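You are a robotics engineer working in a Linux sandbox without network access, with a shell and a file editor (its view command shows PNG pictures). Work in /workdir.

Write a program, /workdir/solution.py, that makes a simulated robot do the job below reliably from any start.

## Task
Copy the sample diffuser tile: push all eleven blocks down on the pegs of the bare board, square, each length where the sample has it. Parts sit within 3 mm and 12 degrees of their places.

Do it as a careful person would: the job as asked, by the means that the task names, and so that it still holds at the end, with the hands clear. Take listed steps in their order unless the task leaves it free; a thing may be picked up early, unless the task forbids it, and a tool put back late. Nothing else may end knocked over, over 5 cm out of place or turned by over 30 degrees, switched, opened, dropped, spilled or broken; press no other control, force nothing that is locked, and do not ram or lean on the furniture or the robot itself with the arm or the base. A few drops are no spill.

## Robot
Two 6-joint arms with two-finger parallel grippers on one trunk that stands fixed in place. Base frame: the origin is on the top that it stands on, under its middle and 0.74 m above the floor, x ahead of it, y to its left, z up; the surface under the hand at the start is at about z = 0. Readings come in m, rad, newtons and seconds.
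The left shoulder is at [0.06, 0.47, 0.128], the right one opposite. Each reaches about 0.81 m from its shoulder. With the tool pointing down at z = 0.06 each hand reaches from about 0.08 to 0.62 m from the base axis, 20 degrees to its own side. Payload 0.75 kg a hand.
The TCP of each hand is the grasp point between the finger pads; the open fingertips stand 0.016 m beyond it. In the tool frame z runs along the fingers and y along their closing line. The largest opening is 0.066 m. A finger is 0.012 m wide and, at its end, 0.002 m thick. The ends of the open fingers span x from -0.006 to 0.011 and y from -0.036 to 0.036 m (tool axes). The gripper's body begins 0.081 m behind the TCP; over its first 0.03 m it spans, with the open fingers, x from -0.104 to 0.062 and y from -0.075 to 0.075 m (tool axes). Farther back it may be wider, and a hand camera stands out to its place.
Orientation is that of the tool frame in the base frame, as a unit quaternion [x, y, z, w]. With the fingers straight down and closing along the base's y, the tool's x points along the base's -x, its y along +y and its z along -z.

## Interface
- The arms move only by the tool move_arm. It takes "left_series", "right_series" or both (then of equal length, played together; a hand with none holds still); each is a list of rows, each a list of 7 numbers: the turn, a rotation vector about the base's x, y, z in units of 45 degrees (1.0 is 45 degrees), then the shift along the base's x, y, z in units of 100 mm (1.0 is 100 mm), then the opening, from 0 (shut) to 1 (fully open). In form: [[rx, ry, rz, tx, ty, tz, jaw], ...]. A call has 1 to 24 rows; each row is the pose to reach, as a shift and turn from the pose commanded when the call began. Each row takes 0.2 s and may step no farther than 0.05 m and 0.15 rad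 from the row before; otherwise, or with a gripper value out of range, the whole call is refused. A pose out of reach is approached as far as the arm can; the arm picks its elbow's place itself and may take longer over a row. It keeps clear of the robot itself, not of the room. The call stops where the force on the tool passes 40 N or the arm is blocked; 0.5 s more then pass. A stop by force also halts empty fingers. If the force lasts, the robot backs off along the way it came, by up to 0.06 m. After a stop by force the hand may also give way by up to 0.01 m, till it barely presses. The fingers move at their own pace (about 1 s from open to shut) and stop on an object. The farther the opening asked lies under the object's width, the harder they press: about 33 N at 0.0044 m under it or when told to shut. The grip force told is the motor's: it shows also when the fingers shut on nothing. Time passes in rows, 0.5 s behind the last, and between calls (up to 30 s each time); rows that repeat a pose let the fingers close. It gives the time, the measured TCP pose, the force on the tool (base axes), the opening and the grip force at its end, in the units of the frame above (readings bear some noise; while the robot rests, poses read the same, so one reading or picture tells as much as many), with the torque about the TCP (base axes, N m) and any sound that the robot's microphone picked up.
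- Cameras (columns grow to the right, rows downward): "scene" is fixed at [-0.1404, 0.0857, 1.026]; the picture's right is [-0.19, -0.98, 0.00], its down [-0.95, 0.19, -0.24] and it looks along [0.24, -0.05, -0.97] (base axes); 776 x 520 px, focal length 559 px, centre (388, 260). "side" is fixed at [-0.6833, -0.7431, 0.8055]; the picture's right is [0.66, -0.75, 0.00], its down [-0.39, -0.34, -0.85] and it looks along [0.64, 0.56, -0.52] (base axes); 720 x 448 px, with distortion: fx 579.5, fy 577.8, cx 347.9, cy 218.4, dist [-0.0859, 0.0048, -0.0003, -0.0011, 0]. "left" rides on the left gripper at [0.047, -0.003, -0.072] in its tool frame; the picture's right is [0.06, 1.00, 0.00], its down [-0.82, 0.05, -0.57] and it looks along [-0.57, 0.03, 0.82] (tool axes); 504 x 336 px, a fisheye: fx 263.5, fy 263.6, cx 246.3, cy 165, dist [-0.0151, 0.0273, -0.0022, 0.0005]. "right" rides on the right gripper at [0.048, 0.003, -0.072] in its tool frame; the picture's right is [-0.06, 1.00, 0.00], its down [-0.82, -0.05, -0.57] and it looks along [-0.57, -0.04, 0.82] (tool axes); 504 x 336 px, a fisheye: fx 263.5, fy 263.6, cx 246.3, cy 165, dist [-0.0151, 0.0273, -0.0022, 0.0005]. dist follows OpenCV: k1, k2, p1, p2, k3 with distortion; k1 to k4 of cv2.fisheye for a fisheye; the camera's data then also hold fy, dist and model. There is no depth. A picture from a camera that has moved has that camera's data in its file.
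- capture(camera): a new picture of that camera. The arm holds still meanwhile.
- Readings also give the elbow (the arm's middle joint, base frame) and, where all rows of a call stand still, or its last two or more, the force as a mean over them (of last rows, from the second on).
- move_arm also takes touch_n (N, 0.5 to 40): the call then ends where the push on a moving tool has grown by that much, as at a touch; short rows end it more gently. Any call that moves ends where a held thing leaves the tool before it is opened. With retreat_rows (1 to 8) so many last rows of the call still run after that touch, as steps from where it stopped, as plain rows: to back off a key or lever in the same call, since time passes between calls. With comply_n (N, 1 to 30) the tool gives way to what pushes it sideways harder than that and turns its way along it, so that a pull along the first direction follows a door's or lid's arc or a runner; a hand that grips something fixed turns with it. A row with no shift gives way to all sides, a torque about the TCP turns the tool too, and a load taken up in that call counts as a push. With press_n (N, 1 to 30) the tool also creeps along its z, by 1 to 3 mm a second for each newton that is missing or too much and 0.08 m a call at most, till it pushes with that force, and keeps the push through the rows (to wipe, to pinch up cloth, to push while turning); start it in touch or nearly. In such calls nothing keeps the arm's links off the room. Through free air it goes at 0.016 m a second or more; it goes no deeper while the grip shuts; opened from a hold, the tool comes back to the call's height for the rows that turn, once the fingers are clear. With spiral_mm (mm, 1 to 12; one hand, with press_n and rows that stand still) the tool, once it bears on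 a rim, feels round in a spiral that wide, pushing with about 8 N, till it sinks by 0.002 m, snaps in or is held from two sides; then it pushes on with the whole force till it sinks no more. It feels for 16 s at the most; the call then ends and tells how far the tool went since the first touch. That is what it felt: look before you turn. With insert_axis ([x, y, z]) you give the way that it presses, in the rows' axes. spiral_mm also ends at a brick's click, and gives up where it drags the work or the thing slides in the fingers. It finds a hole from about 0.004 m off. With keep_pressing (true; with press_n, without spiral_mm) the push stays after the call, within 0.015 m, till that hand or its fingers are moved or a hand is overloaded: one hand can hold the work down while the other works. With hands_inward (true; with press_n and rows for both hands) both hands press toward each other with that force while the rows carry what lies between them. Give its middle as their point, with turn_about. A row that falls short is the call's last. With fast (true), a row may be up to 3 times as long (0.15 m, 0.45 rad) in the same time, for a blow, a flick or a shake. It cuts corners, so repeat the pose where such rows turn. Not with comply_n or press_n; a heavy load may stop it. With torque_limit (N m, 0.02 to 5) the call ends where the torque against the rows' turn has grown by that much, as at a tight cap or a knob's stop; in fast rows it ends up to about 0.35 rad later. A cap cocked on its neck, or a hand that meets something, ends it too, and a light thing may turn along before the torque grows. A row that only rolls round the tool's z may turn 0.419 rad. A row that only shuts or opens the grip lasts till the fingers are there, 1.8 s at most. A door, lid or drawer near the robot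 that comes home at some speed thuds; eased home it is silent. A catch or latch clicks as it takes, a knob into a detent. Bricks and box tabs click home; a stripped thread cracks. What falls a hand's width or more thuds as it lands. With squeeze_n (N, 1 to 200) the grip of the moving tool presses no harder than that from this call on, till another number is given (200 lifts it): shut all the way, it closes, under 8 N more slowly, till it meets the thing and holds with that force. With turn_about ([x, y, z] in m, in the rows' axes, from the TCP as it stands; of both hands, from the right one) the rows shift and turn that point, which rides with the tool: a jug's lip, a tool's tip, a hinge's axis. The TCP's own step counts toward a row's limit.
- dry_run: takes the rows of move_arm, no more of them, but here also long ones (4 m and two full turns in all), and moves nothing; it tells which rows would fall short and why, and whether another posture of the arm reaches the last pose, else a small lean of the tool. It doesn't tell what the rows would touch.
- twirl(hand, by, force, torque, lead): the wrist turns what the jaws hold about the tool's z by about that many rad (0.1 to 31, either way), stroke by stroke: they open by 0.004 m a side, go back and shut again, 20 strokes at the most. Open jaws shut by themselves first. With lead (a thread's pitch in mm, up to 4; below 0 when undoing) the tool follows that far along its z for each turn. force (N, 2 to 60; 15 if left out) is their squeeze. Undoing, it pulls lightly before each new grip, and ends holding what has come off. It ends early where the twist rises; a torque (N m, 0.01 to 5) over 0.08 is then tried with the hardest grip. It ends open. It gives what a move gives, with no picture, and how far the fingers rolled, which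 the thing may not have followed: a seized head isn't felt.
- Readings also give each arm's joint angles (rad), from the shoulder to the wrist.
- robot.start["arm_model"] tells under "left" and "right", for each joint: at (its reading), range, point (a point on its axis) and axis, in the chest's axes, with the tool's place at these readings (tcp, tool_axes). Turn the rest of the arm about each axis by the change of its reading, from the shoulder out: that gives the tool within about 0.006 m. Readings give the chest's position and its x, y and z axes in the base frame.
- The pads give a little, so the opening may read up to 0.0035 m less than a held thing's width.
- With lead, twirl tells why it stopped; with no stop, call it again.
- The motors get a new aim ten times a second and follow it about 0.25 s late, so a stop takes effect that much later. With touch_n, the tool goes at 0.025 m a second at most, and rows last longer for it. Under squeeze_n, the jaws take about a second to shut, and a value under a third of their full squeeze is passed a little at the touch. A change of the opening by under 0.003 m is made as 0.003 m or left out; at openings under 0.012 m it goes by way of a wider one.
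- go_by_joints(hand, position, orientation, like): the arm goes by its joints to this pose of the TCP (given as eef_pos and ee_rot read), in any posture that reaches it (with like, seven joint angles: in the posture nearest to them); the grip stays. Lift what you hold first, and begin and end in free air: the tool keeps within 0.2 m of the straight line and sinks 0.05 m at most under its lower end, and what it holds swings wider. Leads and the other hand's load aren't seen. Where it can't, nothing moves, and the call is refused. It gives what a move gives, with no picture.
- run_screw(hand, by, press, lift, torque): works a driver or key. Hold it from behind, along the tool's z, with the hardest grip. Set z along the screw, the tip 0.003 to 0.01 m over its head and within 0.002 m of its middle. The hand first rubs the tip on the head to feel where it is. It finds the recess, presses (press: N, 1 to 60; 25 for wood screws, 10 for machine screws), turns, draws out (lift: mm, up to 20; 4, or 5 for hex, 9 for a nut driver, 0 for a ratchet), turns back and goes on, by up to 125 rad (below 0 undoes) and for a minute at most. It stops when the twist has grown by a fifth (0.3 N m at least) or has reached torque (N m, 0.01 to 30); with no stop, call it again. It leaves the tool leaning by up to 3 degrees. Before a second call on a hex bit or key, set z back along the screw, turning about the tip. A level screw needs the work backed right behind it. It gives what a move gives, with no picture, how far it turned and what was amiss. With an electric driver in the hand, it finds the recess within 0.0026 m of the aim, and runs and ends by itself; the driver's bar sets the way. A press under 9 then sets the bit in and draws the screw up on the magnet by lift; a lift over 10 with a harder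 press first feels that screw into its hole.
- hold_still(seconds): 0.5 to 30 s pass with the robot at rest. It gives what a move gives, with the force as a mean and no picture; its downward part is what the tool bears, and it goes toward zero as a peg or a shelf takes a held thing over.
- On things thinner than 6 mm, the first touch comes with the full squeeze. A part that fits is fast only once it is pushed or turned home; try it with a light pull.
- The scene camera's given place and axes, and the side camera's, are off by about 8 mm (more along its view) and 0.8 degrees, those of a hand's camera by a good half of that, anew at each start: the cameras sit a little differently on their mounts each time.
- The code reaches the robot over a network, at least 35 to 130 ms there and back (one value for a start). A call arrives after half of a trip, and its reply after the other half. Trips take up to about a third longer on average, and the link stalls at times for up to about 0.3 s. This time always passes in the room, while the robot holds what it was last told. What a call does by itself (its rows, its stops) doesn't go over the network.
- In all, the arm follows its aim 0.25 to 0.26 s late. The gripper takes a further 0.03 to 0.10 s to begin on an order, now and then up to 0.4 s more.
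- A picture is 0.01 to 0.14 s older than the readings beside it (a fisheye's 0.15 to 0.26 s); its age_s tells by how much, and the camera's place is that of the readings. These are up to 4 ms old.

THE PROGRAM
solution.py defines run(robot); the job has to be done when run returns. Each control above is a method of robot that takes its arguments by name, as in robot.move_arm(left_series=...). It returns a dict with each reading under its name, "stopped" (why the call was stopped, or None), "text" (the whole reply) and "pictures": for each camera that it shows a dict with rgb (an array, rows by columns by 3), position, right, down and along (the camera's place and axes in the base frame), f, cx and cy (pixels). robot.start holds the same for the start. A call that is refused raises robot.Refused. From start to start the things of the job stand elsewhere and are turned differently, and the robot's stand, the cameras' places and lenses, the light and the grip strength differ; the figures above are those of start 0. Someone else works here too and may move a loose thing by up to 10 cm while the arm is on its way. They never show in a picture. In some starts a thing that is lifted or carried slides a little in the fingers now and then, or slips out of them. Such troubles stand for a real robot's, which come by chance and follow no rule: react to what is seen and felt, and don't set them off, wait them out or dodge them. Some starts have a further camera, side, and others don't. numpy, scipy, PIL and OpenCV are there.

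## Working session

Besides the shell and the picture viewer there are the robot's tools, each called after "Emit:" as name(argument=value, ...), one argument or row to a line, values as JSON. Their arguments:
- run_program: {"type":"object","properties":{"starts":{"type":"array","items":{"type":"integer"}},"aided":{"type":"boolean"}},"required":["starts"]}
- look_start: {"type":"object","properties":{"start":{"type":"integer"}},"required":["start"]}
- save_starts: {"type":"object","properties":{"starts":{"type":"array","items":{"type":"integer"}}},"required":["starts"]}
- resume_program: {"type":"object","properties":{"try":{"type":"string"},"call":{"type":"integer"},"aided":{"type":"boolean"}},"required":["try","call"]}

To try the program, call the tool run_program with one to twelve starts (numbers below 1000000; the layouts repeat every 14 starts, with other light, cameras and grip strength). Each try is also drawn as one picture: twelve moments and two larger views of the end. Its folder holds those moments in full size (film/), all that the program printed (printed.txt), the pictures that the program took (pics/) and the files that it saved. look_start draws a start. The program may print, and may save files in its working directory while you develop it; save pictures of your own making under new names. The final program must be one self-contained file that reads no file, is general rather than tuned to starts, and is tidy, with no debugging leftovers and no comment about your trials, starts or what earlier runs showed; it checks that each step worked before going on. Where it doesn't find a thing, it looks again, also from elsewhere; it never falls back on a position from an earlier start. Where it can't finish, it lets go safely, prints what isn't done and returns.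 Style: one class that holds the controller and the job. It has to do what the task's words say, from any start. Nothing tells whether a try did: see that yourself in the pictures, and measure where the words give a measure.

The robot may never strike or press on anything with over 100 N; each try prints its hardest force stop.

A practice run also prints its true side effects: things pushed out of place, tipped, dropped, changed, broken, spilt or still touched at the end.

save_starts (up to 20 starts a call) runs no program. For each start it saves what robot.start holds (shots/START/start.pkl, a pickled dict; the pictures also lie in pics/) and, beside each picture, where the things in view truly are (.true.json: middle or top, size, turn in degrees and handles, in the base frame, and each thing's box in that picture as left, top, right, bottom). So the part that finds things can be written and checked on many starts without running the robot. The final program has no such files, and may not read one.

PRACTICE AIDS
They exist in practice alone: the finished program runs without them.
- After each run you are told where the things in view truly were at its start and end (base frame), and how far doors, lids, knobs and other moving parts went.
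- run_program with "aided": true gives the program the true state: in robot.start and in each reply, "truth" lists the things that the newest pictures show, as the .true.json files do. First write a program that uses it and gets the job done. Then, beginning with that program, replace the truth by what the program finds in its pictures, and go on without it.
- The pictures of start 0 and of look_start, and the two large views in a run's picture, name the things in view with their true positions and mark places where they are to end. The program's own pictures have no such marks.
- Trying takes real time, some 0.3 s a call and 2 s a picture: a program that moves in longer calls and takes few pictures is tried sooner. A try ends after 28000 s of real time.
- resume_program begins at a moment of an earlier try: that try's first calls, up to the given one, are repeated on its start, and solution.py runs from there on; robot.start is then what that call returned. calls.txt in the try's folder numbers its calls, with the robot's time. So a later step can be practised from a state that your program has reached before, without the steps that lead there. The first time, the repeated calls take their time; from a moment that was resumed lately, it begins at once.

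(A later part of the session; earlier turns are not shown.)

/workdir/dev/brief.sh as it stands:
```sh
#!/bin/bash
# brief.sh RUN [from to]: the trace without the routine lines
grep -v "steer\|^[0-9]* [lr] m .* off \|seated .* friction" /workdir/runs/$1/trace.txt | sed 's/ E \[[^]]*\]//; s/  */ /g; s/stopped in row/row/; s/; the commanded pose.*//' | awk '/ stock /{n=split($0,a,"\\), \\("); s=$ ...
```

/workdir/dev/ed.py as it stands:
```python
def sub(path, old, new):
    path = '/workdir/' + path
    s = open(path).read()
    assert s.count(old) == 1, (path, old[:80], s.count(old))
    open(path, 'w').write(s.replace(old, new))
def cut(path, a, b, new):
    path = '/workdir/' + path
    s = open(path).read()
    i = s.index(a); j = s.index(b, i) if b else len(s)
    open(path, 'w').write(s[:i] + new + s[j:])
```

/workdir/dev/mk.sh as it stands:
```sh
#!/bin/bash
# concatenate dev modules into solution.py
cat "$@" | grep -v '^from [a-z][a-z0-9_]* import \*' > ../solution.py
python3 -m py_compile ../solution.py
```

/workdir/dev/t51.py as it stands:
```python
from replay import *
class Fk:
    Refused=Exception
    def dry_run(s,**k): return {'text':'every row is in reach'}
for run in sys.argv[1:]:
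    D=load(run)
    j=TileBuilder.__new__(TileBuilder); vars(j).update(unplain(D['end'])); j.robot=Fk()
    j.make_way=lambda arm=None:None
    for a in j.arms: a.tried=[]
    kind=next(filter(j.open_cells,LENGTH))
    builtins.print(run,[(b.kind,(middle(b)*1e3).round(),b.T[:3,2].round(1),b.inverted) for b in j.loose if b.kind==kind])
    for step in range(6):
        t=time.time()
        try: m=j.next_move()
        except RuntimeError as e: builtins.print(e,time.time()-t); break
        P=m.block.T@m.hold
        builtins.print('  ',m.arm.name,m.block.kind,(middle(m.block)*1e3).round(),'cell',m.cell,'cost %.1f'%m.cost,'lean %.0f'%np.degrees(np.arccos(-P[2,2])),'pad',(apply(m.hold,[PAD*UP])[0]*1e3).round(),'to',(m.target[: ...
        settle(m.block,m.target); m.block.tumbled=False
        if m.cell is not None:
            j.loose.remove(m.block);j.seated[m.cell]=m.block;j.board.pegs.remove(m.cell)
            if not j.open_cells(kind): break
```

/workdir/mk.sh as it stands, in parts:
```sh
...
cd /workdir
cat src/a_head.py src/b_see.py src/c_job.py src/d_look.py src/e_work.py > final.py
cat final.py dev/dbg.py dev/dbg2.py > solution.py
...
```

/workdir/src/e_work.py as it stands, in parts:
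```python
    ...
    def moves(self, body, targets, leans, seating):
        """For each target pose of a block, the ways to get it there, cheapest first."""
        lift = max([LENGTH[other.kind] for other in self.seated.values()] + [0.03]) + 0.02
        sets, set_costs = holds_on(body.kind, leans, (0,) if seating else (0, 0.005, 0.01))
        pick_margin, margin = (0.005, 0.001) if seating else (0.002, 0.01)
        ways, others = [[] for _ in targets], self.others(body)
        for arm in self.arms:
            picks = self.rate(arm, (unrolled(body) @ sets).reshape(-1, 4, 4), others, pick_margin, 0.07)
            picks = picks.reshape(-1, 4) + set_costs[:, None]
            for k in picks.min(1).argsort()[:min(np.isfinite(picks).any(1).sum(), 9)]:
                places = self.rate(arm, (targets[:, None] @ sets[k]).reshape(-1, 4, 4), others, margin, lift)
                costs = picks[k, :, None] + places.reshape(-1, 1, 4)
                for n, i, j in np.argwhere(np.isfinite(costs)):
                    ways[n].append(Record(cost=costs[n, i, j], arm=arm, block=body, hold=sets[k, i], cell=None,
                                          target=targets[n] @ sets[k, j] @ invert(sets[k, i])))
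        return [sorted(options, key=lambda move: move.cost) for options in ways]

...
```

```bash
cd /workdir/dev; python3 - <<'E'
from ed import *
sub('src/e_work.py',"(0, 0.005, 0.01))","(0, 0.005, 0.01, 0.015))")
E
cd ..; ./mk.sh; cd dev; python3 t51.py 029_start33;  cd ..; dev/brief.sh 029_start22 1 400 170 | grep -v " low \|pick err\|gripped" | sed -n '/^drop at/,$p' | grep -A22 -B12 "not square"
```

```text
029_start33 [('beige', array([135., -38.,  40.]), array([ 0.4, -0.1,  0.9]), True)]
   right beige [135. -38.  40.] cell None cost 11.8 lean 50 pad [-11.   0.  27.] to [ 315. -480.   18.] [1. 0. 0.] 0.9s
   right beige [ 330. -480.   18.] cell None cost 0.2 lean 0 pad [ 0.  0. 15.] to [ 341. -491.   18.] [-0.7  0.7  0. ] 3.6s
   right beige [ 330. -480.   18.] cell None cost 2.6 lean 35 pad [ 0.  0. 16.] to [ 330. -480.    0.] [0. 0. 1.] 1.0s
   right beige [ 330. -480.   15.] cell 9 cost 4.6 lean 0 pad [ 0.  0. 16.] to [119. -32.  18.] [0. 0. 1.] 0.2s
 target [ 310.55 -460.55 18. ] axis [ 0.71 -0.71 0. ]
305 r m 0.96/257 b0.97 F [-0. 1. -2.] 0.1s
== move right orange [ 312.78 -460.55] cell None cost 0.6 pitch 55 1.1s
 target [ 330. -480. 0.] axis [0. 0. 1.]
325 r m 0.92/325 b0.70 F [-1. -0. -2.] 0.1s
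== move right orange [ 331.25 -480.26] cell 8 cost 2.9 pitch 0 0.3s
354 r m 0.94/944 b0.93 F [ 0. -1. -2.] 0.2s
== move left teal [275.78 57.29] cell 0 cost 0.1 pitch 0 1.1s
drop at 3
Trouble: dropped on purpose
369 stock 5: 'te-', 316, 139, 18)]
== move right teal [ 88.72 -238.15] cell 0 cost 0.2 pitch 0 0.7s
Trouble: a beige block is not square and down
386 stock 5: 'te-', 315, 139, 18 'be', 188, -30, 44)]
394 r m 1.00/138 b0.00 F [-0. -0. -2.] 0.1s
== move right beige [188.06 -29.87] cell 1 cost 3.6 pitch 0 0.4s
397 stock 6: 'te-', 315, 139, 18 'be*', 189, -33, 32)]
Trouble: the beige block is not as it was
400 stock 6: 'te-', 316, 139, 18 'be*', 189, -33, 33)]
== move left beige [188.45 -33.4 ] cell None cost 4.5 pitch 0 1.8s
 target [210. 180. 0.] axis [0. 0. 1.]
421 l m 0.98/329 b0.30 F [-0. -0. -2.] 0.1s
== move left beige [210.43 178.54] cell 1 cost 3.1 pitch 12 0.3s
449 l m 0.92/815 b0.96 F [-0. 1. -2.] 0.2s
== move right teal [ 328.45 -478.72] cell 0 cost 0.5 pitch 0 0.8s
481 r m 0.95/551 b0.95 F [-0. 0. -1.] 0.1s
== move right teal [ 29.96 -127.52] cell 7 cost 2.1 pitch 0 0.4s
511 r m 0.95/724 b0.95 F [ 1. -0. -1.] 0.2s
== move left teal [286.25 112.18] cell None cost 0.3 pitch 90 4.6s
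 target [298.28 151.72 18. ] axis [-0.71 0.71 0. ]
517 l m 0.95/457 b0.93 F [-2. 3. -1.] 0.1s
== move left teal [286.79 113.17] cell None cost 0.3 pitch 90 4.4s
 target [298.28 151.72 18. ] axis [-0.71 0.71 0. ]
534 l m 0.93/266 b0.76 F [ 0. 0. -2.] 0.1s
== move left teal [297.65 148.74] cell None cost 3.0 pitch 75 1.0s
```

```bash
cd /workdir && ls && wc -l src/*.py final.py solution.py && cat mk.sh && ls runs | tail -20
```

```text
__pycache__
dev
final.py
mk.sh
pics
runs
shots
solution.py
src
src_v1
src_v2
src_v3
start0
tmp
   311 src/a_head.py
   407 src/b_see.py
   183 src/c_job.py
   234 src/d_look.py
   396 src/e_work.py
  1531 final.py
  1668 solution.py
  4730 total
#!/bin/bash
cd /workdir
cat src/a_head.py src/b_see.py src/c_job.py src/d_look.py src/e_work.py > final.py
cat final.py dev/dbg.py dev/dbg2.py > solution.py
sed "s/^TRACE = .*/import sys; TRACE = sys.stdout/" solution.py > dev/lib.py
python3 -m py_compile solution.py
025_start26
025_start27
025_start28
025_start29
025_start30
025_start31
025_start33
025_start35
025_start39
026_start22
026_start33
026_start42
027_start3
028_start20
028_start22
028_start33
028_start42
029_start22
029_start33
029_start42
```

```bash
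cd /workdir && cat src/a_head.py
```

```text
"""Copy the sample diffuser tile: seat all eleven blocks on the pegs of the bare board.

The program keeps a map of the table. Each picture is fitted to that map by the edges of the blocks and
the board, which gives the true place of the hand and of the block that it holds. Blocks are seated from
short to long, so that the fingers always stay above the neighbours.
"""
import itertools
from types import SimpleNamespace as Record

import cv2
import numpy as np
from scipy.ndimage import maximum_filter1d
from scipy.optimize import linear_sum_assignment
from scipy.spatial.transform import Rotation

# The kit, in metres. A block's frame lies in the middle of its drilled end, with z along its length.
SIDE = 0.036
LENGTH = {'beige': 0.030, 'orange': 0.055, 'teal': 0.080, 'brown': 0.105}
PLATE = (0.138, 0.176, 0.018)
PEG_HEIGHT, PEG_RADIUS = 0.012, 0.0038
CELLS = np.array([(0.038 * i, 0.038 * j, PLATE[2]) for i in (1, 0, -1) for j in (1.5, 0.5, -0.5, -1.5)])
TABLE = ((-0.09, 0.58), (-0.55, 0.55))
CARTON = (0.16, 0.24, 0.12)
SIGN_STEPS = ((0.0, 0.16, 0.07), (0.017, 0.126, 0.14), (0.027, 0.066, 0.213))  # middle, depth, height
SIGN_WIDTH = 0.22
SIGN_CELLS = CELLS[:, :1] * (0.70, 0, 1.10) + CELLS[:, 1:2] * (0, 1.32, 0) + (-0.026, 0, 0.10)

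# Colours relative to the table: chroma (log R/G, log G/B) from and to, its spread, log brightness range.
PAINT = (('table', (-0.01, -0.03), (0.02, 0.03), 0.045, (-0.9, 0.5)),
         ('dark', (-0.02, -0.03), (0.07, 0.09), 0.07, (-4.0, -0.9)),
         ('beige', (0.06, 0.15), (0.13, 0.28), 0.045, (-1.0, 0.7)),
         ('beige', (0.13, 0.28), (0.22, 0.44), 0.045, (-1.6, -0.1)),
         ('orange', (0.21, 0.40), (0.35, 0.60), 0.055, (-0.2, 0.4)),
         ('orange', (0.35, 0.58), (0.65, 0.95), 0.08, (-1.8, 0.2)),
         ('brown', (0.24, 0.17), (0.46, 0.36), 0.05, (-2.4, -0.3)),
         ('teal', (-0.35, 0.01), (-1.2, 0.08), 0.09, (-2.2, 0.3)))
BLENDS = {'card': ['beige', 'orange'], 'kit': list(LENGTH)}
MISTAKEN = {'beige': ['orange', 'brown', 'glare'], 'orange': ['beige', 'brown', 'glare'],
            'brown': ['orange', 'beige', 'dark'], 'teal': ['dark']}  # what a paint can pass for in shade or glare

# The robot. FINGER is the outline of one shut finger as the hand camera sees it, in the tool frame.
JOINTS = [0, 1, 3, 4, 5, 6]
FINGERTIP, PAD = 0.016, 0.010  # how far beyond the TCP the fingers end, and where they bear
GRIP_DEPTH = 0.014  # how far below a block's top they bear
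FULL_OPENING, OPENING = 0.066, 0.057
FINGER = 1e-3 * np.array([(-31.6, -7.1, -60), (-5, 0, 16), (5, 0, 16), (5, -1.3, 16), (14, -21.8, -30),
                          (21, -22, -42), (21, -90, -42), (-10, -90, -90), (-40, -9.3, -84)])
SAG = 1e-3 * np.array([0, -18, -3, 0, 0, 0])  # first guess of the aim that each joint needs to stay put (rad)
PLAY = 1e-3 * np.array([4, 12, 8.5, 1.5, 2.5, 4])  # and of its friction lag
SCATTER = 1e-3 * np.array([1.2, 2.5, 3, 1.5, 3, 2])  # how far from its aim a joint comes to rest
# Ways to hold a block: the hand's lean from its length toward the camera (degrees), and the cost of that.
ALONG = ((0, 0), (12, 1), (24, 2.5), (-12, 2.5), (-24, 5), (36, 6))
ASLANT = ((55, 0), (65, 0.5), (45, 0.5), (75, 1.5), (-35, 2), (-45, 3))
STEEP = ((48, 7), (60, 8), (-36, 7), (-48, 8))
ACROSS = tuple((side * (90 + lean), abs(lean) / 15) for side in (1, -1) for lean in range(-30, 31, 15))
CLEARANCE, SLIDE = 0.022, 0.014  # room left under a travelling hand, and more under a block that may slide
SHOULDER_RADIUS = 0.085
# Places to look from, for the left hand, each with its yaw and its lean ahead (degrees).
AHEAD = ((0.29, 0.35, 0.33), 0, 24)
STATIONS = (((0.15, 0.08, 0.21), -70, 0), ((0.06, 0.29, 0.24), -90, 0), ((0.2, 0.3, 0.24), -60, 0),
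            ((0.22, 0.2, 0.24), 150, 0), ((0.2, 0.3, 0.24), 20, 0), AHEAD)
REST = np.array([0.25, 0.47, 0.27])
DOWN = np.diag([-1.0, 1.0, -1.0, 1.0])
UP = np.array([0.0, 0.0, 1.0])
DEGREE = np.pi / 180
QUARTERS = np.array([np.linalg.matrix_power([[0, -1, 0, 0], [1, 0, 0, 0], [0, 0, 1, 0], [0, 0, 0, 1]], n)
                     for n in range(4)])


# ---------------------------------------------------------------------------------------------- geometry

def pose(position=(0, 0, 0), rotation=(0, 0, 0)):
    """A 4x4 pose (or a stack of them) from a position and a rotation vector."""
    position, rotation = np.broadcast_arrays(np.asarray(position, float), np.asarray(rotation, float))
    T = np.tile(np.eye(4), position.shape[:-1] + (1, 1))
    T[..., :3, :3] = Rotation.from_rotvec(np.array(rotation).reshape(-1, 3)).as_matrix().reshape(T[..., :3, :3].shape)
    T[..., :3, 3] = position
    return T


def frame(axes, position):
    """The pose whose x, y and z axes are nearest to the given ones."""
    u, _, v = np.linalg.svd(np.transpose(axes))
    T = pose(position)
    T[:3, :3] = u @ v
    return T


def on_table(x, y, yaw):
    return pose((x, y, 0), yaw * UP)


def raised(T, height):
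    return pose(height * UP) @ T


def invert(T):
    return np.linalg.inv(T)


def apply(T, points):
    return np.asarray(points) @ np.swapaxes(T[..., :3, :3], -1, -2) + T[..., None, :3, 3]


def gap(A, B):
    """The shift and the turn, along the base's axes, that take pose B to pose A."""
    turn = Rotation.from_matrix(A[..., :3, :3] @ np.swapaxes(B[..., :3, :3], -1, -2)).as_rotvec()
    return np.concatenate([A[..., :3, 3] - B[..., :3, 3], turn], -1)


def shifted(T, change, pivot=None):
    """Pose T after a shift and a turn about the pivot (its own origin if none is given)."""
    pivot = T[..., :3, 3] if pivot is None else pivot
    return pose(pivot + change[..., :3], change[..., 3:]) @ pose(-pivot) @ T


def strides(changes):
    """The lengths of shifts and turns, in steps of 3 cm or 0.1 rad."""
    return np.maximum(np.linalg.norm(changes[:, :3], axis=1) / 0.03, np.linalg.norm(changes[:, 3:], axis=1) / 0.1)


def in_steps(poses):
    """Poses along the line through the given ones, a step apart at most; the first is left out."""
    changes = gap(poses[1:], poses[:-1])
    marks = np.r_[0, np.cumsum(strides(changes) + 1e-9)]
    places = np.interp(np.linspace(0, marks[-1], int(marks[-1]) + 2)[1:], marks, np.arange(len(poses)))
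    index = np.minimum(places.astype(int), len(changes) - 1)
    return shifted(poses[index], changes[index] * (places - index)[:, None])


def yaw_of(T):
    return np.arctan2(T[1, 0], T[0, 0])


def wrapped(angle, period=np.pi / 2):
    return (angle + period / 2) % period - period / 2


def grid(*axes):
    return np.stack(np.meshgrid(*axes, indexing='ij'), -1)


def box(kind, size, T):
    """A body: a box that stands on its frame. The tag makes bodies compare by identity."""
    half = np.array([size[0] / 2, size[1] / 2, 0])
    return Record(tag=object(), kind=kind, T=T, low=-half, high=half + size[2] * UP, pegs=[], seen=0,
                  inverted=False, doubtful=True, tumbled=False, hole_unknown=False)


def block(kind, T):
    return box(kind, (SIDE, SIDE, LENGTH[kind]), T)


def corners(body):
    """The corners of a body, and of two cuts across its length."""
    return apply(body.T, grid(*map(np.linspace, body.low, body.high, (2, 2, 4))).reshape(-1, 3))


def middle(body):
    return corners(body).mean(0)


def standing(body):
    return body.T[2, 2] > 0.7


def laid(kind):
    """The pose of a block that lies along x, about the origin."""
    return pose((-LENGTH[kind] / 2, 0, SIDE / 2), (0, np.pi / 2, 0))


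def other_end(body):
    """The frame that a block would have if its other end were the drilled one."""
    return body.T @ pose(LENGTH[body.kind] * UP, (np.pi, 0, 0))


def unrolled(body):
    """A block's pose as the shutting fingers will find it: they roll one that lies on an edge toward flat."""
    roll = 0 if standing(body) else wrapped(np.arctan2(body.T[2, 0], body.T[2, 1]))
    return body.T @ pose(rotation=-np.clip(roll, -0.45, 0.45) * UP)


def settle(body, T):
    """Note where a block has come to rest. Unless it stands on its head, its frame is in its drilled end."""
    body.T = T
    if body.inverted and not standing(body):
        body.T, body.inverted = other_end(body), False


def hits(body, eye, rays):
    """How far along each ray it meets the body; infinite where it misses."""
    R = body.T[:3, :3]
    origin, direction = (eye - body.T[:3, 3]) @ R, rays @ R + 1e-12
    a, b = (body.low - origin) / direction, (body.high - origin) / direction
    enter, leave = np.minimum(a, b).max(-1), np.maximum(a, b).min(-1)
    return np.where((enter < leave) & (enter > 0), enter, np.inf)


# -------------------------------------------------------------------------------------------- kinematics

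def forward(arm, q):
    """Tool poses and Jacobians for a stack of joint angles."""
    T = pose(np.zeros((len(q), 3)))
    points, axes = [], []
    for point, axis, angle in zip(arm.points, arm.axes, (q - arm.at).T):
        points.append(apply(T, [point])[:, 0])
        axes.append(T[:, :3, :3] @ axis)
        T = T @ pose(point, angle[:, None] * axis) @ pose(-point)
    T = T @ arm.home
    columns = [np.c_[np.cross(axis, T[:, :3, 3] - point), axis] for point, axis in zip(points, axes)]
    return T, np.stack(columns, -1)


def inverse(arm, poses, seed=None, spare=0.15):
    """Joint angles for a stack of tool poses, and which poses are in reach with so many rad to spare."""
    if seed is None:
        out, rest = poses[:, :2, 3] - arm.points[0, :2], arm.home[:2, 3] - arm.points[0, :2]
        swing = wrapped(np.arctan2(out[:, 1], out[:, 0]) - np.arctan2(rest[1], rest[0]), 2 * np.pi)
        q = np.tile([0.0, 0.2, 1.3, 0.0, 1.6, 0.0], (len(poses), 1))
        q[:, 0] = arm.at[0] + swing * arm.axes[0, 2]
        T, J = forward(arm, q)
        q[:, 5] = gap(poses, T)[:, 5] * J[:, 5, 5]
    else:
        q = np.broadcast_to(seed, (len(poses), 6)).copy()
    for _ in range(16):
        T, J = forward(arm, q)
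        error = gap(poses, T)
        if np.abs(error).max() < 1e-6:
            break
        Jt = np.swapaxes(J, 1, 2)
        step = np.linalg.solve(Jt @ J + 1e-6 * np.eye(6), Jt @ error[..., None])[..., 0]
        q += step / np.maximum(1, np.abs(step).max(1, keepdims=True) / 0.4)
        q[:, 2] = np.maximum(q[:, 2], arm.limits[2, 0])
    if seed is None:
        q[:, 5] = wrapped(q[:, 5], 2 * np.pi)
    within = np.minimum(q - arm.limits[:, 0], arm.limits[:, 1] - q).min(1) > spare
    return q, within & (np.abs(error).max(1) < 1e-4)


def rest_pose(arm):
    return pose(REST * (1, arm.side, 1)) @ DOWN


def gripper_points(opening):
    """Points on the undersides of the fingers, the camera and the gripper's body, in the tool frame."""
    points = []
    for back in np.linspace(0, 0.07, 8):
        for x, y in itertools.product((-0.005 - 0.36 * back, 0.005 + 0.24 * back), (0, 0.002 + 0.42 * back)):
            points += [(x, side * (opening / 2 + min(y, 0.025)), FINGERTIP - back) for side in (-1, 1)]
    layers = [-0.081, -0.111]
    rail = grid(np.linspace(-0.035, 0.035, 4), [-0.075, -0.055, 0.055, 0.075], layers)
    bracket = grid(np.linspace(-0.104, 0.062, 8), np.linspace(-0.04, 0.04, 4), layers)
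    camera = grid([0.035, 0.06], [-0.015, 0.015], [-0.062])
    wrist = grid(*[np.linspace(-0.04, 0.04, 4)] * 2, np.arange(-0.135, -0.24, -0.025))
    wrist = wrist[np.abs(wrist[..., :2]).max(-1) > 0.03]
    return np.concatenate([points] + [part.reshape(-1, 3) for part in (rail, bracket, camera, wrist)])


def holds_on(kind, leans, shorts):
    """Sets of four tool poses, in a block's frame, that grip it with these leans, and the cost of each set.

    The pads bear near the top or, from the side, also at the middle or foot; they may stop short by so much.
    """
    top, ways = LENGTH[kind] - GRIP_DEPTH, []
    heights = (LENGTH[kind] / 2, top, GRIP_DEPTH) if leans == ACROSS else (top,)
    for (pitch, cost), height, short in itertools.product(leans, heights[:1 if kind == 'beige' else 3], shorts):
        T = pose(height * UP) @ DOWN @ pose(rotation=(0, -pitch * DEGREE, 0)) @ pose(-(PAD + short) * UP)
        ways.append((QUARTERS @ T, cost + 40 * abs(height - heights[0]) + 400 * short))
    return map(np.array, zip(*ways))


def between_pads(grip):
    """The nearest pose in the tool frame at which two sides of a block lie flat on the pads."""
    side = grip[:3, np.abs(grip[1, :2]).argmax()]
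    T = shifted(grip, np.r_[0, 0, 0, np.cross(side, (0, np.sign(side[1]), 0))], PAD * UP)
    T[1, 3] = 0
    return T


def room(arm, poses, points):
    """How far, at each tool pose, points keep from the robot's leaning mast and from the arm's shoulder."""
    x, y, z = np.moveaxis(apply(poses, points), -1, 0)
    mast = np.minimum(np.hypot(x + 0.17 * z, y) - 0.013, np.maximum(np.hypot(x, y) - 0.038, z - 0.096))
    shoulder = np.hypot(x - arm.points[0, 0], y - arm.points[0, 1])[..., points[:, 0] > -0.06] - SHOULDER_RADIUS
    return np.minimum(mast.min(-1), shoulder.min(-1))


def relief(bodies, margin):
    """A function that tells how high the bodies stand within the margin of any points."""
    origin, cell = np.array([-0.3, -0.7]), 0.002
    heights = np.zeros((700, 550), np.float32)
    pegs = [box('beige', (2 * PEG_RADIUS, 2 * PEG_RADIUS, PEG_HEIGHT), body.T @ pose(CELLS[peg]))
            for body in bodies for peg in body.pegs]
    for points in sorted(map(corners, bodies + pegs), key=lambda points: points[:, 2].max()):
        hull = cv2.convexHull(np.int32(np.round(16 * (points[:, :2] - origin) / cell)))
        cv2.fillConvexPoly(heights, hull, points[:, 2].max(), shift=4)
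    width = 2 * int(margin / cell) + 1
    heights = cv2.dilate(heights, cv2.getStructuringElement(cv2.MORPH_ELLIPSE, (width, width)))

    def height_at(points):
        index = np.clip(np.round((points[..., :2] - origin) / cell).astype(int), 0, (549, 699))
        return heights[index[..., 1], index[..., 0]]
    return height_at


def vacant(points, bodies, margin):
    """Which points lie over the table, farther than the margin from all the bodies."""
    low, high = np.transpose(TABLE)
    return ((points[..., :2] > low) & (points[..., :2] < high)).all(-1) & (relief(bodies, margin)(points) == 0)
```

```bash
cd /workdir && cat src/b_see.py
```

```text
# ---------------------------------------------------------------------------------------------- pictures

def camera_pose(picture):
    return frame([picture['right'], picture['down'], picture['along']], picture['position'])


def project(picture, points):
    """Pixels of points given in the camera's frame; far outside the picture for those behind it."""
    depth = np.maximum(points[..., 2:], 1e-4)
    flat = points[..., :2] / depth
    radius = np.linalg.norm(flat, axis=-1, keepdims=True) + 1e-12
    if picture.get('model') == 'fisheye':
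        angle = np.arctan(radius)
        flat = flat / radius * angle * np.polyval([*picture['dist'][::-1], 1], angle ** 2)
    elif picture.get('dist') is not None:
        k1, k2, _, _, k3 = picture['dist']
        flat = flat * np.polyval([k3, k2, k1, 1], np.minimum(radius, 1.2) ** 2)
    return flat * (picture['f'], picture.get('fy', picture['f'])) + (picture['cx'], picture['cy'])


def pixels(view, points):
    return project(view.picture, (points - view.T[:3, 3]) @ view.T[:3, :3])


def sample(image, spots):
    """Interpolated values of an image at any array of pixels."""
    flat = np.clip(spots, -10, 1e4).astype(np.float32).reshape(-1, 2)
    rows = np.concatenate([flat, np.zeros((512 - len(flat) % 512, 2), np.float32)]).reshape(-1, 512, 2)
    values = cv2.remap(image, rows, None, cv2.INTER_LINEAR, borderMode=cv2.BORDER_CONSTANT)
    return values.reshape(-1, *image.shape[2:])[:len(flat)].reshape(spots.shape[:-1] + image.shape[2:])


def make_view(picture, T, white=None):
    """A picture with the camera's pose and, for each paint, how likely each pixel is to show it."""
    rgb = picture['rgb'].astype(np.float32)
    view = Record(picture=picture, T=T, rgb=cv2.GaussianBlur(rgb, (0, 0), 0.6), clear=np.ones_like(rgb[..., 0]))
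    view.clear[:3] = view.clear[-3:] = view.clear[:, :3] = view.clear[:, -3:] = 0
    soft = cv2.GaussianBlur(rgb, (0, 0), 0.9)
    colour = np.log(soft + 5) @ np.float32([[1, 0, 1 / 3], [-1, 1, 1 / 3], [0, -1, 1 / 3]])
    spots = pixels(view, grid(np.arange(-0.06, 0.56, 0.005), np.arange(-0.5, 0.5, 0.005), [0.0]))
    view.white = table_colour(sample(colour, spots)[sample(view.clear, spots) > 0.5], white)
    colour -= view.white

    # Overexposed wood has lost part of its chroma; give it back.
    burnt = np.clip((soft - 232) / 12, 0, 1) * np.clip(colour[..., 1:2] / 0.04 - 1, 0, 1)
    colour[..., 1] += burnt[..., 1] * np.maximum(0.2 - colour[..., 1], 0)
    colour[..., 0] += burnt[..., 0] * np.maximum(0.5 * colour[..., 1] - colour[..., 0], 0)

    red, yellow, light = cv2.split(colour)
    likeness = {}
    for kind, (r0, y0), (r1, y1), spread, bounds in PAINT:
        along = ((red - r0) * (r1 - r0) + (yellow - y0) * (y1 - y0)) / ((r1 - r0) ** 2 + (y1 - y0) ** 2)
        along = np.clip(along, 0, 1)
        miss = ((red - r0 - along * (r1 - r0)) ** 2 + (yellow - y0 - along * (y1 - y0)) ** 2) / spread ** 2
        miss = 1 + (miss + ((light - np.clip(light, *bounds)) / 0.15) ** 2) / 4
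        likeness[kind] = np.maximum(likeness.get(kind, 0), 1 / (miss * miss * miss))
    total = sum(likeness.values()) + 0.03
    view.paint = {kind: value / total for kind, value in likeness.items()}
    view.paint['glare'] = np.clip((soft[..., 0] - 232) / 12, 0, 1)
    return view


def table_colour(colours, known):
    """The commonest nearly grey colour; once that is known, only its brightness is taken anew."""
    if known is not None:
        alike = (np.hypot(*(colours - known)[:, :2].T) < 0.04) & (np.abs(colours[:, 2] - known[2]) < 0.6)
        return np.float32([*known[:2], np.median(colours[alike, 2])]) if alike.sum() > 100 else known
    colours = colours[colours[:, 2] > np.percentile(colours[:, 2], 90) - 0.8]
    counts, edges, _ = np.histogram2d(colours[:, 0], colours[:, 1], 40, [[-0.25, 0.25]] * 2)
    peak = np.unravel_index(cv2.GaussianBlur(counts, (0, 0), 1.2).argmax(), counts.shape)
    return np.median(colours[np.hypot(*(colours[:, :2] - edges[list(peak)] - 0.006).T) < 0.035], 0)


def cover(view, polygon):
    """Leave a polygon of the picture, and a few pixels round it, out of account."""
    mask = cv2.fillPoly(np.zeros(view.clear.shape, np.uint8), [np.int32(np.round(polygon))], 1)
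    free = 1 - cv2.dilate(mask, np.ones((7, 7)))
    view.clear = view.clear * free
    view.paint = {kind: value * free for kind, value in view.paint.items()}


def finger_line(opening, side, places):
    """Points along a finger's outline; whole numbers among the places are its corners."""
    points = np.stack([np.interp(places, np.arange(len(FINGER)), column) for column in FINGER.T], 1)
    return (points - (0, opening / 2, 0)) * (1, side, 1)


def calibrate_mount(pictures, mount, opening):
    """The hand camera's true pose in the tool frame, from where the dark fingers appear."""
    brightest = np.max([picture['rgb'].max(2) for picture in pictures], 0).astype(np.float32)
    light = np.log(cv2.GaussianBlur(brightest, (0, 0), 0.7) + 10)
    places = np.r_[2:16, 24:30] / 8 + 1 / 16
    points, ahead = (apply(invert(mount), np.concatenate([finger_line(opening, side, places + lead)
                                                          for side in (1, -1)])) for lead in (0, 0.01))
    along = project(pictures[0], ahead) - project(pictures[0], points)
    outward = along[:, ::-1] * (1, -1) / np.linalg.norm(along, axis=1, keepdims=True)
    outward[:len(places)] *= -1
    best = np.zeros(3)
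    for step, span in ((0.002, 5), (0.0005, 2), (0.0001, 1)):
        shifts = best + step * grid(*[np.arange(-9, 10)] * 3).reshape(-1, 3)
        spots = project(pictures[0], points + shifts[:, None])
        contrast = sample(light, spots + span * outward) - sample(light, spots - span * outward)
        best = shifts[np.clip(contrast, -0.8, 0.8).mean(1).argmax()]
    return mount @ pose(-best)


# ------------------------------------------------------------------------------- finding things by colour

def votes(view, kind, points):
    """Near 1 where points show this paint, near -1 where they show the table, else (or unseen) near 0."""
    paint = sum(view.paint[part] for part in BLENDS.get(kind, [kind]))
    return sample(paint - view.paint['table'], pixels(view, points))


def footprints(view, kind, size, known, most, step=0.002):
    """Scores (2 at best) and poses of the likeliest places, off the known bodies, for a box like this."""
    half = np.array(size[:2]) / 2
    soft = 0.003 + 0.08 * half.min()
    feet = grid(*[np.arange(low - 0.1, high + 0.1, step) for low, high in TABLE], [0.0])[:, :, 0]
    levels = size[2] * np.linspace(0.05, 0.95, 2 + int(size[2] / 0.03))
    filled = np.min([votes(view, kind, feet + level * UP) for level in levels], 0)
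    reach = int((np.hypot(*half) + 3 * soft) / step)
    window = grid(*[step * np.arange(-reach, reach + 1)] * 2)
    period = np.pi / 2 if size[0] == size[1] else np.pi
    yaws = np.arange(-period / 2, period / 2, soft / half.max() * 0.8)
    scores = []
    for yaw in yaws:
        beyond = (np.abs(window @ on_table(0, 0, yaw)[:2, :2]) - half).max(-1) / soft
        core, ring = np.clip(-beyond, 0, 1) * (beyond > -4), np.clip(beyond, 0, 1) * (beyond < 2.6)
        inner, outer = (cv2.filter2D(filled, -1, np.float32(part / part.sum())) for part in (core, ring))
        scores.append(inner - outer - 0.5 * np.abs(inner + outer))
    scores = np.array(scores)
    best, found = np.where(vacant(feet, known, 0.6 * half.min()), scores.max(0), np.float32(-2)), []
    for _ in range(most):
        i, j = np.unravel_index(best.argmax(), best.shape)
        found.append((best[i, j], on_table(*feet[i, j, :2], yaws[scores[:, i, j].argmax()])))
        cv2.circle(best, (int(j), int(i)), int(1.6 * half.min() / step), -2, -1)
    return found


def rim_votes(view, body, inset, motions=np.eye(4)):
    """Votes for a ring of columns just within a body's sides (beyond them for a negative inset)."""
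    size = body.high - body.low - (2 * inset, 2 * inset, 0)
    feet = grid(*[np.linspace(-s / 2, s / 2, 3 + int(s / 0.04)) for s in size[:2]], [0.0])[:, :, 0]
    feet = np.concatenate([feet[0], feet[-1], feet[1:-1, 0], feet[1:-1, -1]])
    ends = [apply(motions @ body.T, feet + part * size[2] * UP) for part in (0.1, 0.9)]
    return np.minimum(*[votes(view, body.kind, points) for points in ends])


def best_slide(view, bodies, shift, turn=0):
    """The slide over the table, within this shift and turn, that best matches the bodies' colours."""
    steps = np.arange(-shift, shift + 1e-4, 0.003)
    changes = grid(steps, steps, [0], [0], [0], np.arange(-turn, turn + 1, 5) * DEGREE).reshape(-1, 6)
    motions = shifted(np.eye(4), changes, middle(bodies[0]))
    score = -2 * ((changes[:, :2] / shift) ** 2).sum(1)
    for body in bodies:
        score += rim_votes(view, body, 0.004, motions).sum(1) - rim_votes(view, body, -0.005, motions).sum(1)
    return motions[score.argmax()]


def read_tile(views, T):
    """The block on each cell of a tile at pose T that explains the pictures best, and how well."""
    kinds = list(LENGTH)
    plate, depths, paints = box('beige', PLATE, T), [], []
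    probes = apply(T, grid(*[np.arange(-0.09, 0.09, 0.008)] * 2, np.arange(0.01, 0.13, 0.022)).reshape(-1, 3))
    for view in views:
        eye = view.T[:3, 3]
        depths.append([[hits(block(kind, T @ pose(cell)), eye, probes - eye) for kind in kinds] for cell in CELLS]
                      + [[hits(plate, eye, probes - eye)] * len(kinds)])
        paints.append([sample(view.paint[kind], pixels(view, probes)) for kind in kinds + ['table']])
    depths, paints = np.concatenate(depths, -1), np.concatenate(paints, -1)
    gain = paints[:-1] - paints[-1]

    def merit(choice):
        depth = depths[np.arange(len(choice)), choice]
        seen = gain[choice[depth.argmin(0)], np.arange(depth.shape[1])]
        return (seen - 0.3 * paints.sum(0))[np.isfinite(depth.min(0))].sum()

    choice = np.zeros(len(CELLS) + 1, int)
    for cell in list(range(len(CELLS)))[::-1] * 3:
        trials = [np.where(np.arange(len(choice)) == cell, k, choice) for k in range(len(kinds))]
        choice = max(trials, key=merit)
    blocks = [block(kinds[k], T @ pose(cell)) for k, cell in zip(choice, CELLS)]
    return merit(choice) - merit(0 * choice), [plate] + blocks


def find_sample(view, known):
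    """The plate and the blocks of the finished tile."""
    tiles = []
    for (_, T), turn in itertools.product(footprints(view, 'kit', PLATE, known, 2, 0.004), (0, np.pi / 2)):
        T = on_table(*T[:2, 3], wrapped(yaw_of(T) + turn, np.pi))
        tile = [box('beige', PLATE, best_slide(view, [box('kit', PLATE, T)], 0.045, 20) @ T)]
        for _ in range(2):
            tile = read_tile([view], tile[0].T)[1]
            edges = fit(view, tile, [(tile, middle(tile[0]), spread(0.01, yaw=8))])
        tiles.append((read_tile([view], tile[0].T)[0] * share(edges.found) ** 2, tile))
    return max(tiles, key=lambda pair: pair[0])[1]


def peg_shade(view, board):
    """For each cell, how much the picture varies where a peg would stand."""
    ring = PEG_RADIUS * grid([-1.3, -0.6, 0, 0.6, 1.3], [-1.3, -0.6, 0, 0.6, 1.3], [0, 1, 2]).reshape(-1, 3)
    spots = pixels(view, apply(board.T, CELLS[:, None] + ring))
    light, clear = np.log(sample(view.rgb, spots) + 10), sample(view.clear, spots).min(1)
    return np.where(clear > 0.9, light.std(1).sum(1), 0.2)


def hole_shade(view, body):
    """How much darker the middle of a block's top is than the wood about it; 0 if it isn't in plain view."""
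    angles = np.arange(12) * np.pi / 6
    rings = np.c_[np.cos(angles), np.sin(angles), 0 * angles] * [[[0.0028]], [[0.006]]] + body.high[2] * UP
    points, eye = apply(body.T, rings.reshape(-1, 3)), view.T[:3, 3]
    spots, to_eye = pixels(view, points), eye - points.mean(0)
    if to_eye @ body.T[:3, 2] < 0.35 * np.linalg.norm(to_eye) or sample(view.clear, spots).min() < 0.9:
        return 0
    inner, outer = np.log(sample(view.rgb, spots) + 10).mean(1).reshape(2, -1)
    return np.median((outer + np.roll(outer, 6)) / 2 - inner)


def find_sign(view, pattern, known):
    """The steps of a stair that encloses the sign which shows this pattern; none if it isn't seen."""
    places = grid(*[np.arange(low, high, 0.008) for low, high in TABLE], [0.0]).reshape(-1, 3)
    places = places[vacant(places, known, 0.06)]
    best, T = 0.35, None
    for yaw in np.arange(-60, 61, 8) * DEGREE:
        cells = zip(pattern, apply(on_table(0, 0, yaw), SIGN_CELLS))
        score = np.mean([votes(view, kind, places + cell) for kind, cell in cells], 0)
        if score.max() > best:
            best, T = score.max(), on_table(*places[score.argmax(), :2], yaw)
    return [box('card', (depth, SIGN_WIDTH, height), T @ pose((x, 0, 0)))
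            for x, depth, height in SIGN_STEPS if T is not None]


# ------------------------------------------------------------------------------- measuring things by edges

def outline(body, view, spacing):
    """Points on the edges and peg feet that face the camera: body frame, direction, peg number or -1."""
    eye, focal = apply(invert(body.T), [view.T[:3, 3]])[0], view.picture['f']
    bounds, rows = np.array([body.low, body.high]), [np.zeros((0, 7))]
    for k, a, b in itertools.product(range(3), (0, 1), (0, 1)):
        i, j = (k + 1) % 3, (k + 2) % 3
        if (eye[i] > bounds[a, i]) == a or (eye[j] > bounds[b, j]) == b:
            ends = bounds.copy()
            ends[:, i], ends[:, j] = bounds[a, i], bounds[b, j]
            rays = (ends - eye) / np.linalg.norm(ends - eye, axis=1, keepdims=True)
            count = int(focal * np.linalg.norm(rays[0] - rays[1]) / spacing)
            points = ends[0] + np.outer(np.arange(count) + 0.5, ends[1] - ends[0]) / max(count, 1)
            rows.append(np.c_[points, np.tile([*np.eye(3)[k], -1], (count, 1))])
    for peg in body.pegs:
        to_eye = eye - CELLS[peg]
        radius = focal * PEG_RADIUS / np.linalg.norm(to_eye)
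        if radius > 3.5:
            arc = np.arctan2(to_eye[1], to_eye[0]) + np.linspace(-1.4, 1.4, int(3 * radius / spacing) + 2)
            out = np.c_[np.cos(arc), np.sin(arc), 0 * arc]
            rows.append(np.c_[CELLS[peg] + PEG_RADIUS * out, np.cross(UP, out), np.full(len(arc), peg)])
    rows = np.concatenate(rows)
    return rows[:, :3], rows[:, 3:6], rows[:, 6].astype(int)


def find_edges(view, bodies, reach):
    """For points on the visible edges of the bodies: the likeliest places across them, within reach."""
    eye = view.T[:3, 3]
    parts = [outline(body, view, 3.0 if reach < 5 else 5.0) for body in bodies]
    owner = np.concatenate([np.full(len(part[0]), i) for i, part in enumerate(parts)])
    local, along, peg = (np.concatenate(column) for column in zip(*parts))
    poses = np.array([body.T for body in bodies])[owner]
    points = apply(poses, local[:, None])[:, 0]
    along = (poses[:, :3, :3] @ along[..., None])[..., 0]
    spots = pixels(view, points)
    seen = sample(view.clear, spots) > 0.9
    seen[seen] = np.min([hits(body, eye, points[seen] - eye) for body in bodies], 0) > 0.995
    owner, local, along, peg, points, spots = (a[seen] for a in (owner, local, along, peg, points, spots))

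    tangent = pixels(view, points + 1e-4 * along) - spots
    tangent /= np.linalg.norm(tangent, axis=1, keepdims=True) + 1e-12
    normal = tangent[:, ::-1] * (1, -1)
    offsets = np.arange(-reach - 1, reach + 1.01, 0.5)
    line = spots[:, None] + offsets[:, None] * normal[:, None]
    profile = sum(sample(view.rgb, line + k * tangent[:, None]) for k in (-1, 0, 1)) / 3
    line, light = line[:, 2:-2], profile[:, 1:-1].mean(2)
    slope = np.linalg.norm(profile[:, 2:] - profile[:, :-2], axis=2)
    before, here, after = slope[:, :-2], slope[:, 1:-1], slope[:, 2:]
    peak = (here > before) & (here >= after)
    place = offsets[2:-2] + 0.25 * (before - after) / np.where(peak, before - 2 * here + after, -1)
    strength = here ** 2 / (light[:, 1:-1] + 10)
    weight = peak * (strength > 0.09) * strength / (strength + 0.5) * sample(view.clear, line)
    weight[peg >= 0] *= (light[:, 2:] < light[:, :-2])[peg >= 0]

    # An edge counts for more where the paints on its two sides are those that the map predicts.
    across = np.cross(along, points - eye)
    across *= np.linalg.norm(points - eye, axis=1, keepdims=True) / view.picture['f'] / (
        np.linalg.norm(across, axis=1, keepdims=True) + 1e-12)
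    across *= np.sign(((pixels(view, points + across) - spots) * normal).sum(1, keepdims=True))
    kinds = np.array([body.kind for body in bodies])
    for side in (-2.5, 2.5):
        depth = np.array([hits(body, eye, points + side * across - eye) for body in bodies])
        on_body = np.isfinite(depth.min(0))
        expected = np.where(on_body, kinds[depth.argmin(0)], kinds[owner])
        for kind in set(kinds):
            these = (expected == kind) & (peg < 0)
            match, *alike = (sample(view.paint[paint], line[these] + side * normal[these, None])
                             for paint in [kind] + MISTAKEN[kind])
            weight[these] *= np.where(on_body[these, None], np.clip(2 * match + 0.6 * sum(alike), 0.05, 1),
                                      1 - 0.8 * match)
    best = np.argsort(-weight, 1)[:, :4]
    return Record(owner=owner, local=local, peg=peg, spots=spots, normal=normal,
                  place=np.take_along_axis(place, best, 1), weight=np.take_along_axis(weight, best, 1))


def fit(view, bodies, groups, reaches=(12, 6, 3, 2)):
    """Move groups of bodies, or the camera, till the bodies' edges lie on those in the picture.

    A group is its members (None for the camera), the point that it turns about, and how far it is
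    expected to shift and turn. Returns the edge points, marked by whether an edge was found on them, and
    notes with each body what share of its points that holds for.
    """
    first = [body.T for body in bodies], view.T
    change = np.zeros((len(groups), 6))
    prior = np.concatenate([1 / np.maximum(spread, 1e-7) ** 2 for _, _, spread in groups])
    members = [None if group is None else [bodies.index(body) for body in group] for group, _, _ in groups]
    for reach in reaches:
        edges = find_edges(view, bodies, reach)
        for blur in np.geomspace(0.6 * reach, max(0.45, 0.17 * reach), 4):
            points = apply(np.array([body.T for body in bodies])[edges.owner], edges.local[:, None])[:, 0]
            moved = [((pixels(view, points + step) - edges.spots) * edges.normal).sum(1)
                     for step in np.r_[np.zeros((1, 3)), 1e-5 * np.eye(3)]]
            slope = (np.stack(moved[1:], 1) - moved[0][:, None]) / 1e-5
            J = np.concatenate([np.c_[slope, np.cross(points - pivot, slope)]
                                * (-1 if group is None else np.isin(edges.owner, group)[:, None])
                                for group, (_, pivot, _) in zip(members, groups)], 1)
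            miss = edges.place - moved[0][:, None]
            belief = edges.weight * np.exp(-0.5 * (miss / blur) ** 2)
            total = belief.sum(1)
            weighted = J.T * total / (total + 0.08) / (2 * blur) ** 2
            pull = weighted @ ((belief * miss).sum(1) / (total + 1e-9)) - prior * change.ravel()
            change += np.linalg.solve(weighted @ J + np.diag(prior), pull).reshape(-1, 6)
            poses, view.T = list(first[0]), first[1]
            for group, (_, pivot, _), step in zip(members, groups, change):
                motion = shifted(np.eye(4), step, pivot)
                if group is None:
                    view.T = motion @ view.T
                for i in group or ():
                    poses[i] = motion @ poses[i]
            for body, T in zip(bodies, poses):
                body.T = T
    edges.found = total > 0.06
    for i, body in enumerate(bodies):
        body.seen = edges.found[edges.owner == i].sum() / max((edges.owner == i).sum(), 16)
    return edges


def edge_field(view, bodies):
    """Which way the edges run that these bodies don't explain, as vectors of twice the angle."""
    fresh = view.clear.copy()
    for spot in find_edges(view, bodies, 2).spots:
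        cv2.circle(fresh, np.int32(spot + 0.5), 2, 0, -1)
    dx, dy = (cv2.Sobel(np.log(view.rgb + 10), -1, *order) for order in ((1, 0), (0, 1)))
    field = np.dstack([(dy * dy - dx * dx).sum(2), -2 * (dx * dy).sum(2)])
    field *= fresh[..., None] / (np.linalg.norm(field, axis=2, keepdims=True) + 0.1)
    return cv2.GaussianBlur(field, (0, 0), 3)


def find_tumbled(view, kind, tile, loose, scenery):
    """The best fit, near the camera, for a block that rests at any slant on the table or on the tile."""
    eye, solid, half = view.T[:3, 3], tile + loose, np.array([SIDE, SIDE, LENGTH[kind]]) / 2
    sides = np.array([side for side in itertools.product((-1, 0, 1), repeat=3) if side.count(0) == 1])
    places = grid(*[np.arange(low, high, 0.005) for low, high in TABLE], [SIDE / 2]).reshape(-1, 3)
    places[:, 2] += relief(tile, 0.01)(places)
    places = places[(np.linalg.norm(places - eye, axis=1) < 0.4) & vacant(places, loose, 0.008)]
    places = places[(votes(view, kind, places[:, None] + 0.007 * sides).mean(1) > 0.4)
                    & np.isinf([hits(body, eye, places - eye) for body in scenery]).all(0)]
    if not len(places):
        return None

    field, turns, scores = edge_field(view, solid), Rotation.random(1000, 0).as_matrix(), []
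    lines = half * (sides[:, None] + (sides == 0)[:, None] * np.linspace(-0.7, 0.7, 3)[:, None])
    for R in turns:
        spots = pixels(view, places[:, None, None] + lines @ R.T)
        run = spots[:, :, -1] - spots[:, :, 0]
        length = np.linalg.norm(run, axis=2) + 1e-6
        doubled = np.dstack([run[..., 0] ** 2 - run[..., 1] ** 2, 2 * run[..., 0] * run[..., 1]])
        facing = (((eye - places) @ R)[:, None] * sides > half).any(2)
        along = (sample(field, spots).mean(2) * doubled).sum(2) / length
        scores.append((along * facing).sum(1) / (length * facing).sum(1))

    scores, found, height_at = np.array(scores), [], relief(solid, 0)
    for count in (16, 10, 6, 4, 4):
        near = np.linalg.norm(places - places[scores.max(0).argmax()], axis=1) < 0.025
        for n in np.argsort(-scores[:, near].max(1))[:count]:
            body = block(kind, frame(turns[n].T, places[near][scores[n, near].argmax()]) @ pose(-half[2] * UP))
            for reaches in ((8, 4), (3, 2)):
                edges = fit(view, solid + [body], [([body], middle(body), spread(0.005, 0.01, 10, 10))], reaches)
            if middle(body)[2] > height_at(middle(body)) and (edges.owner == len(solid)).sum() > 40:
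                body.T, body.tumbled = max(body.T, other_end(body), key=lambda T: T[2, 2]), True
                found.append(body)
        scores[:, near] = -1
    return max(found, key=lambda body: body.seen, default=None)


def share(found):
    return found.sum() / max(len(found), 30)


def spread(shift=0.0, rise=0.0, tilt=0.0, yaw=0.0):
    return np.array([shift, shift, rise, tilt * DEGREE, tilt * DEGREE, yaw * DEGREE])
```

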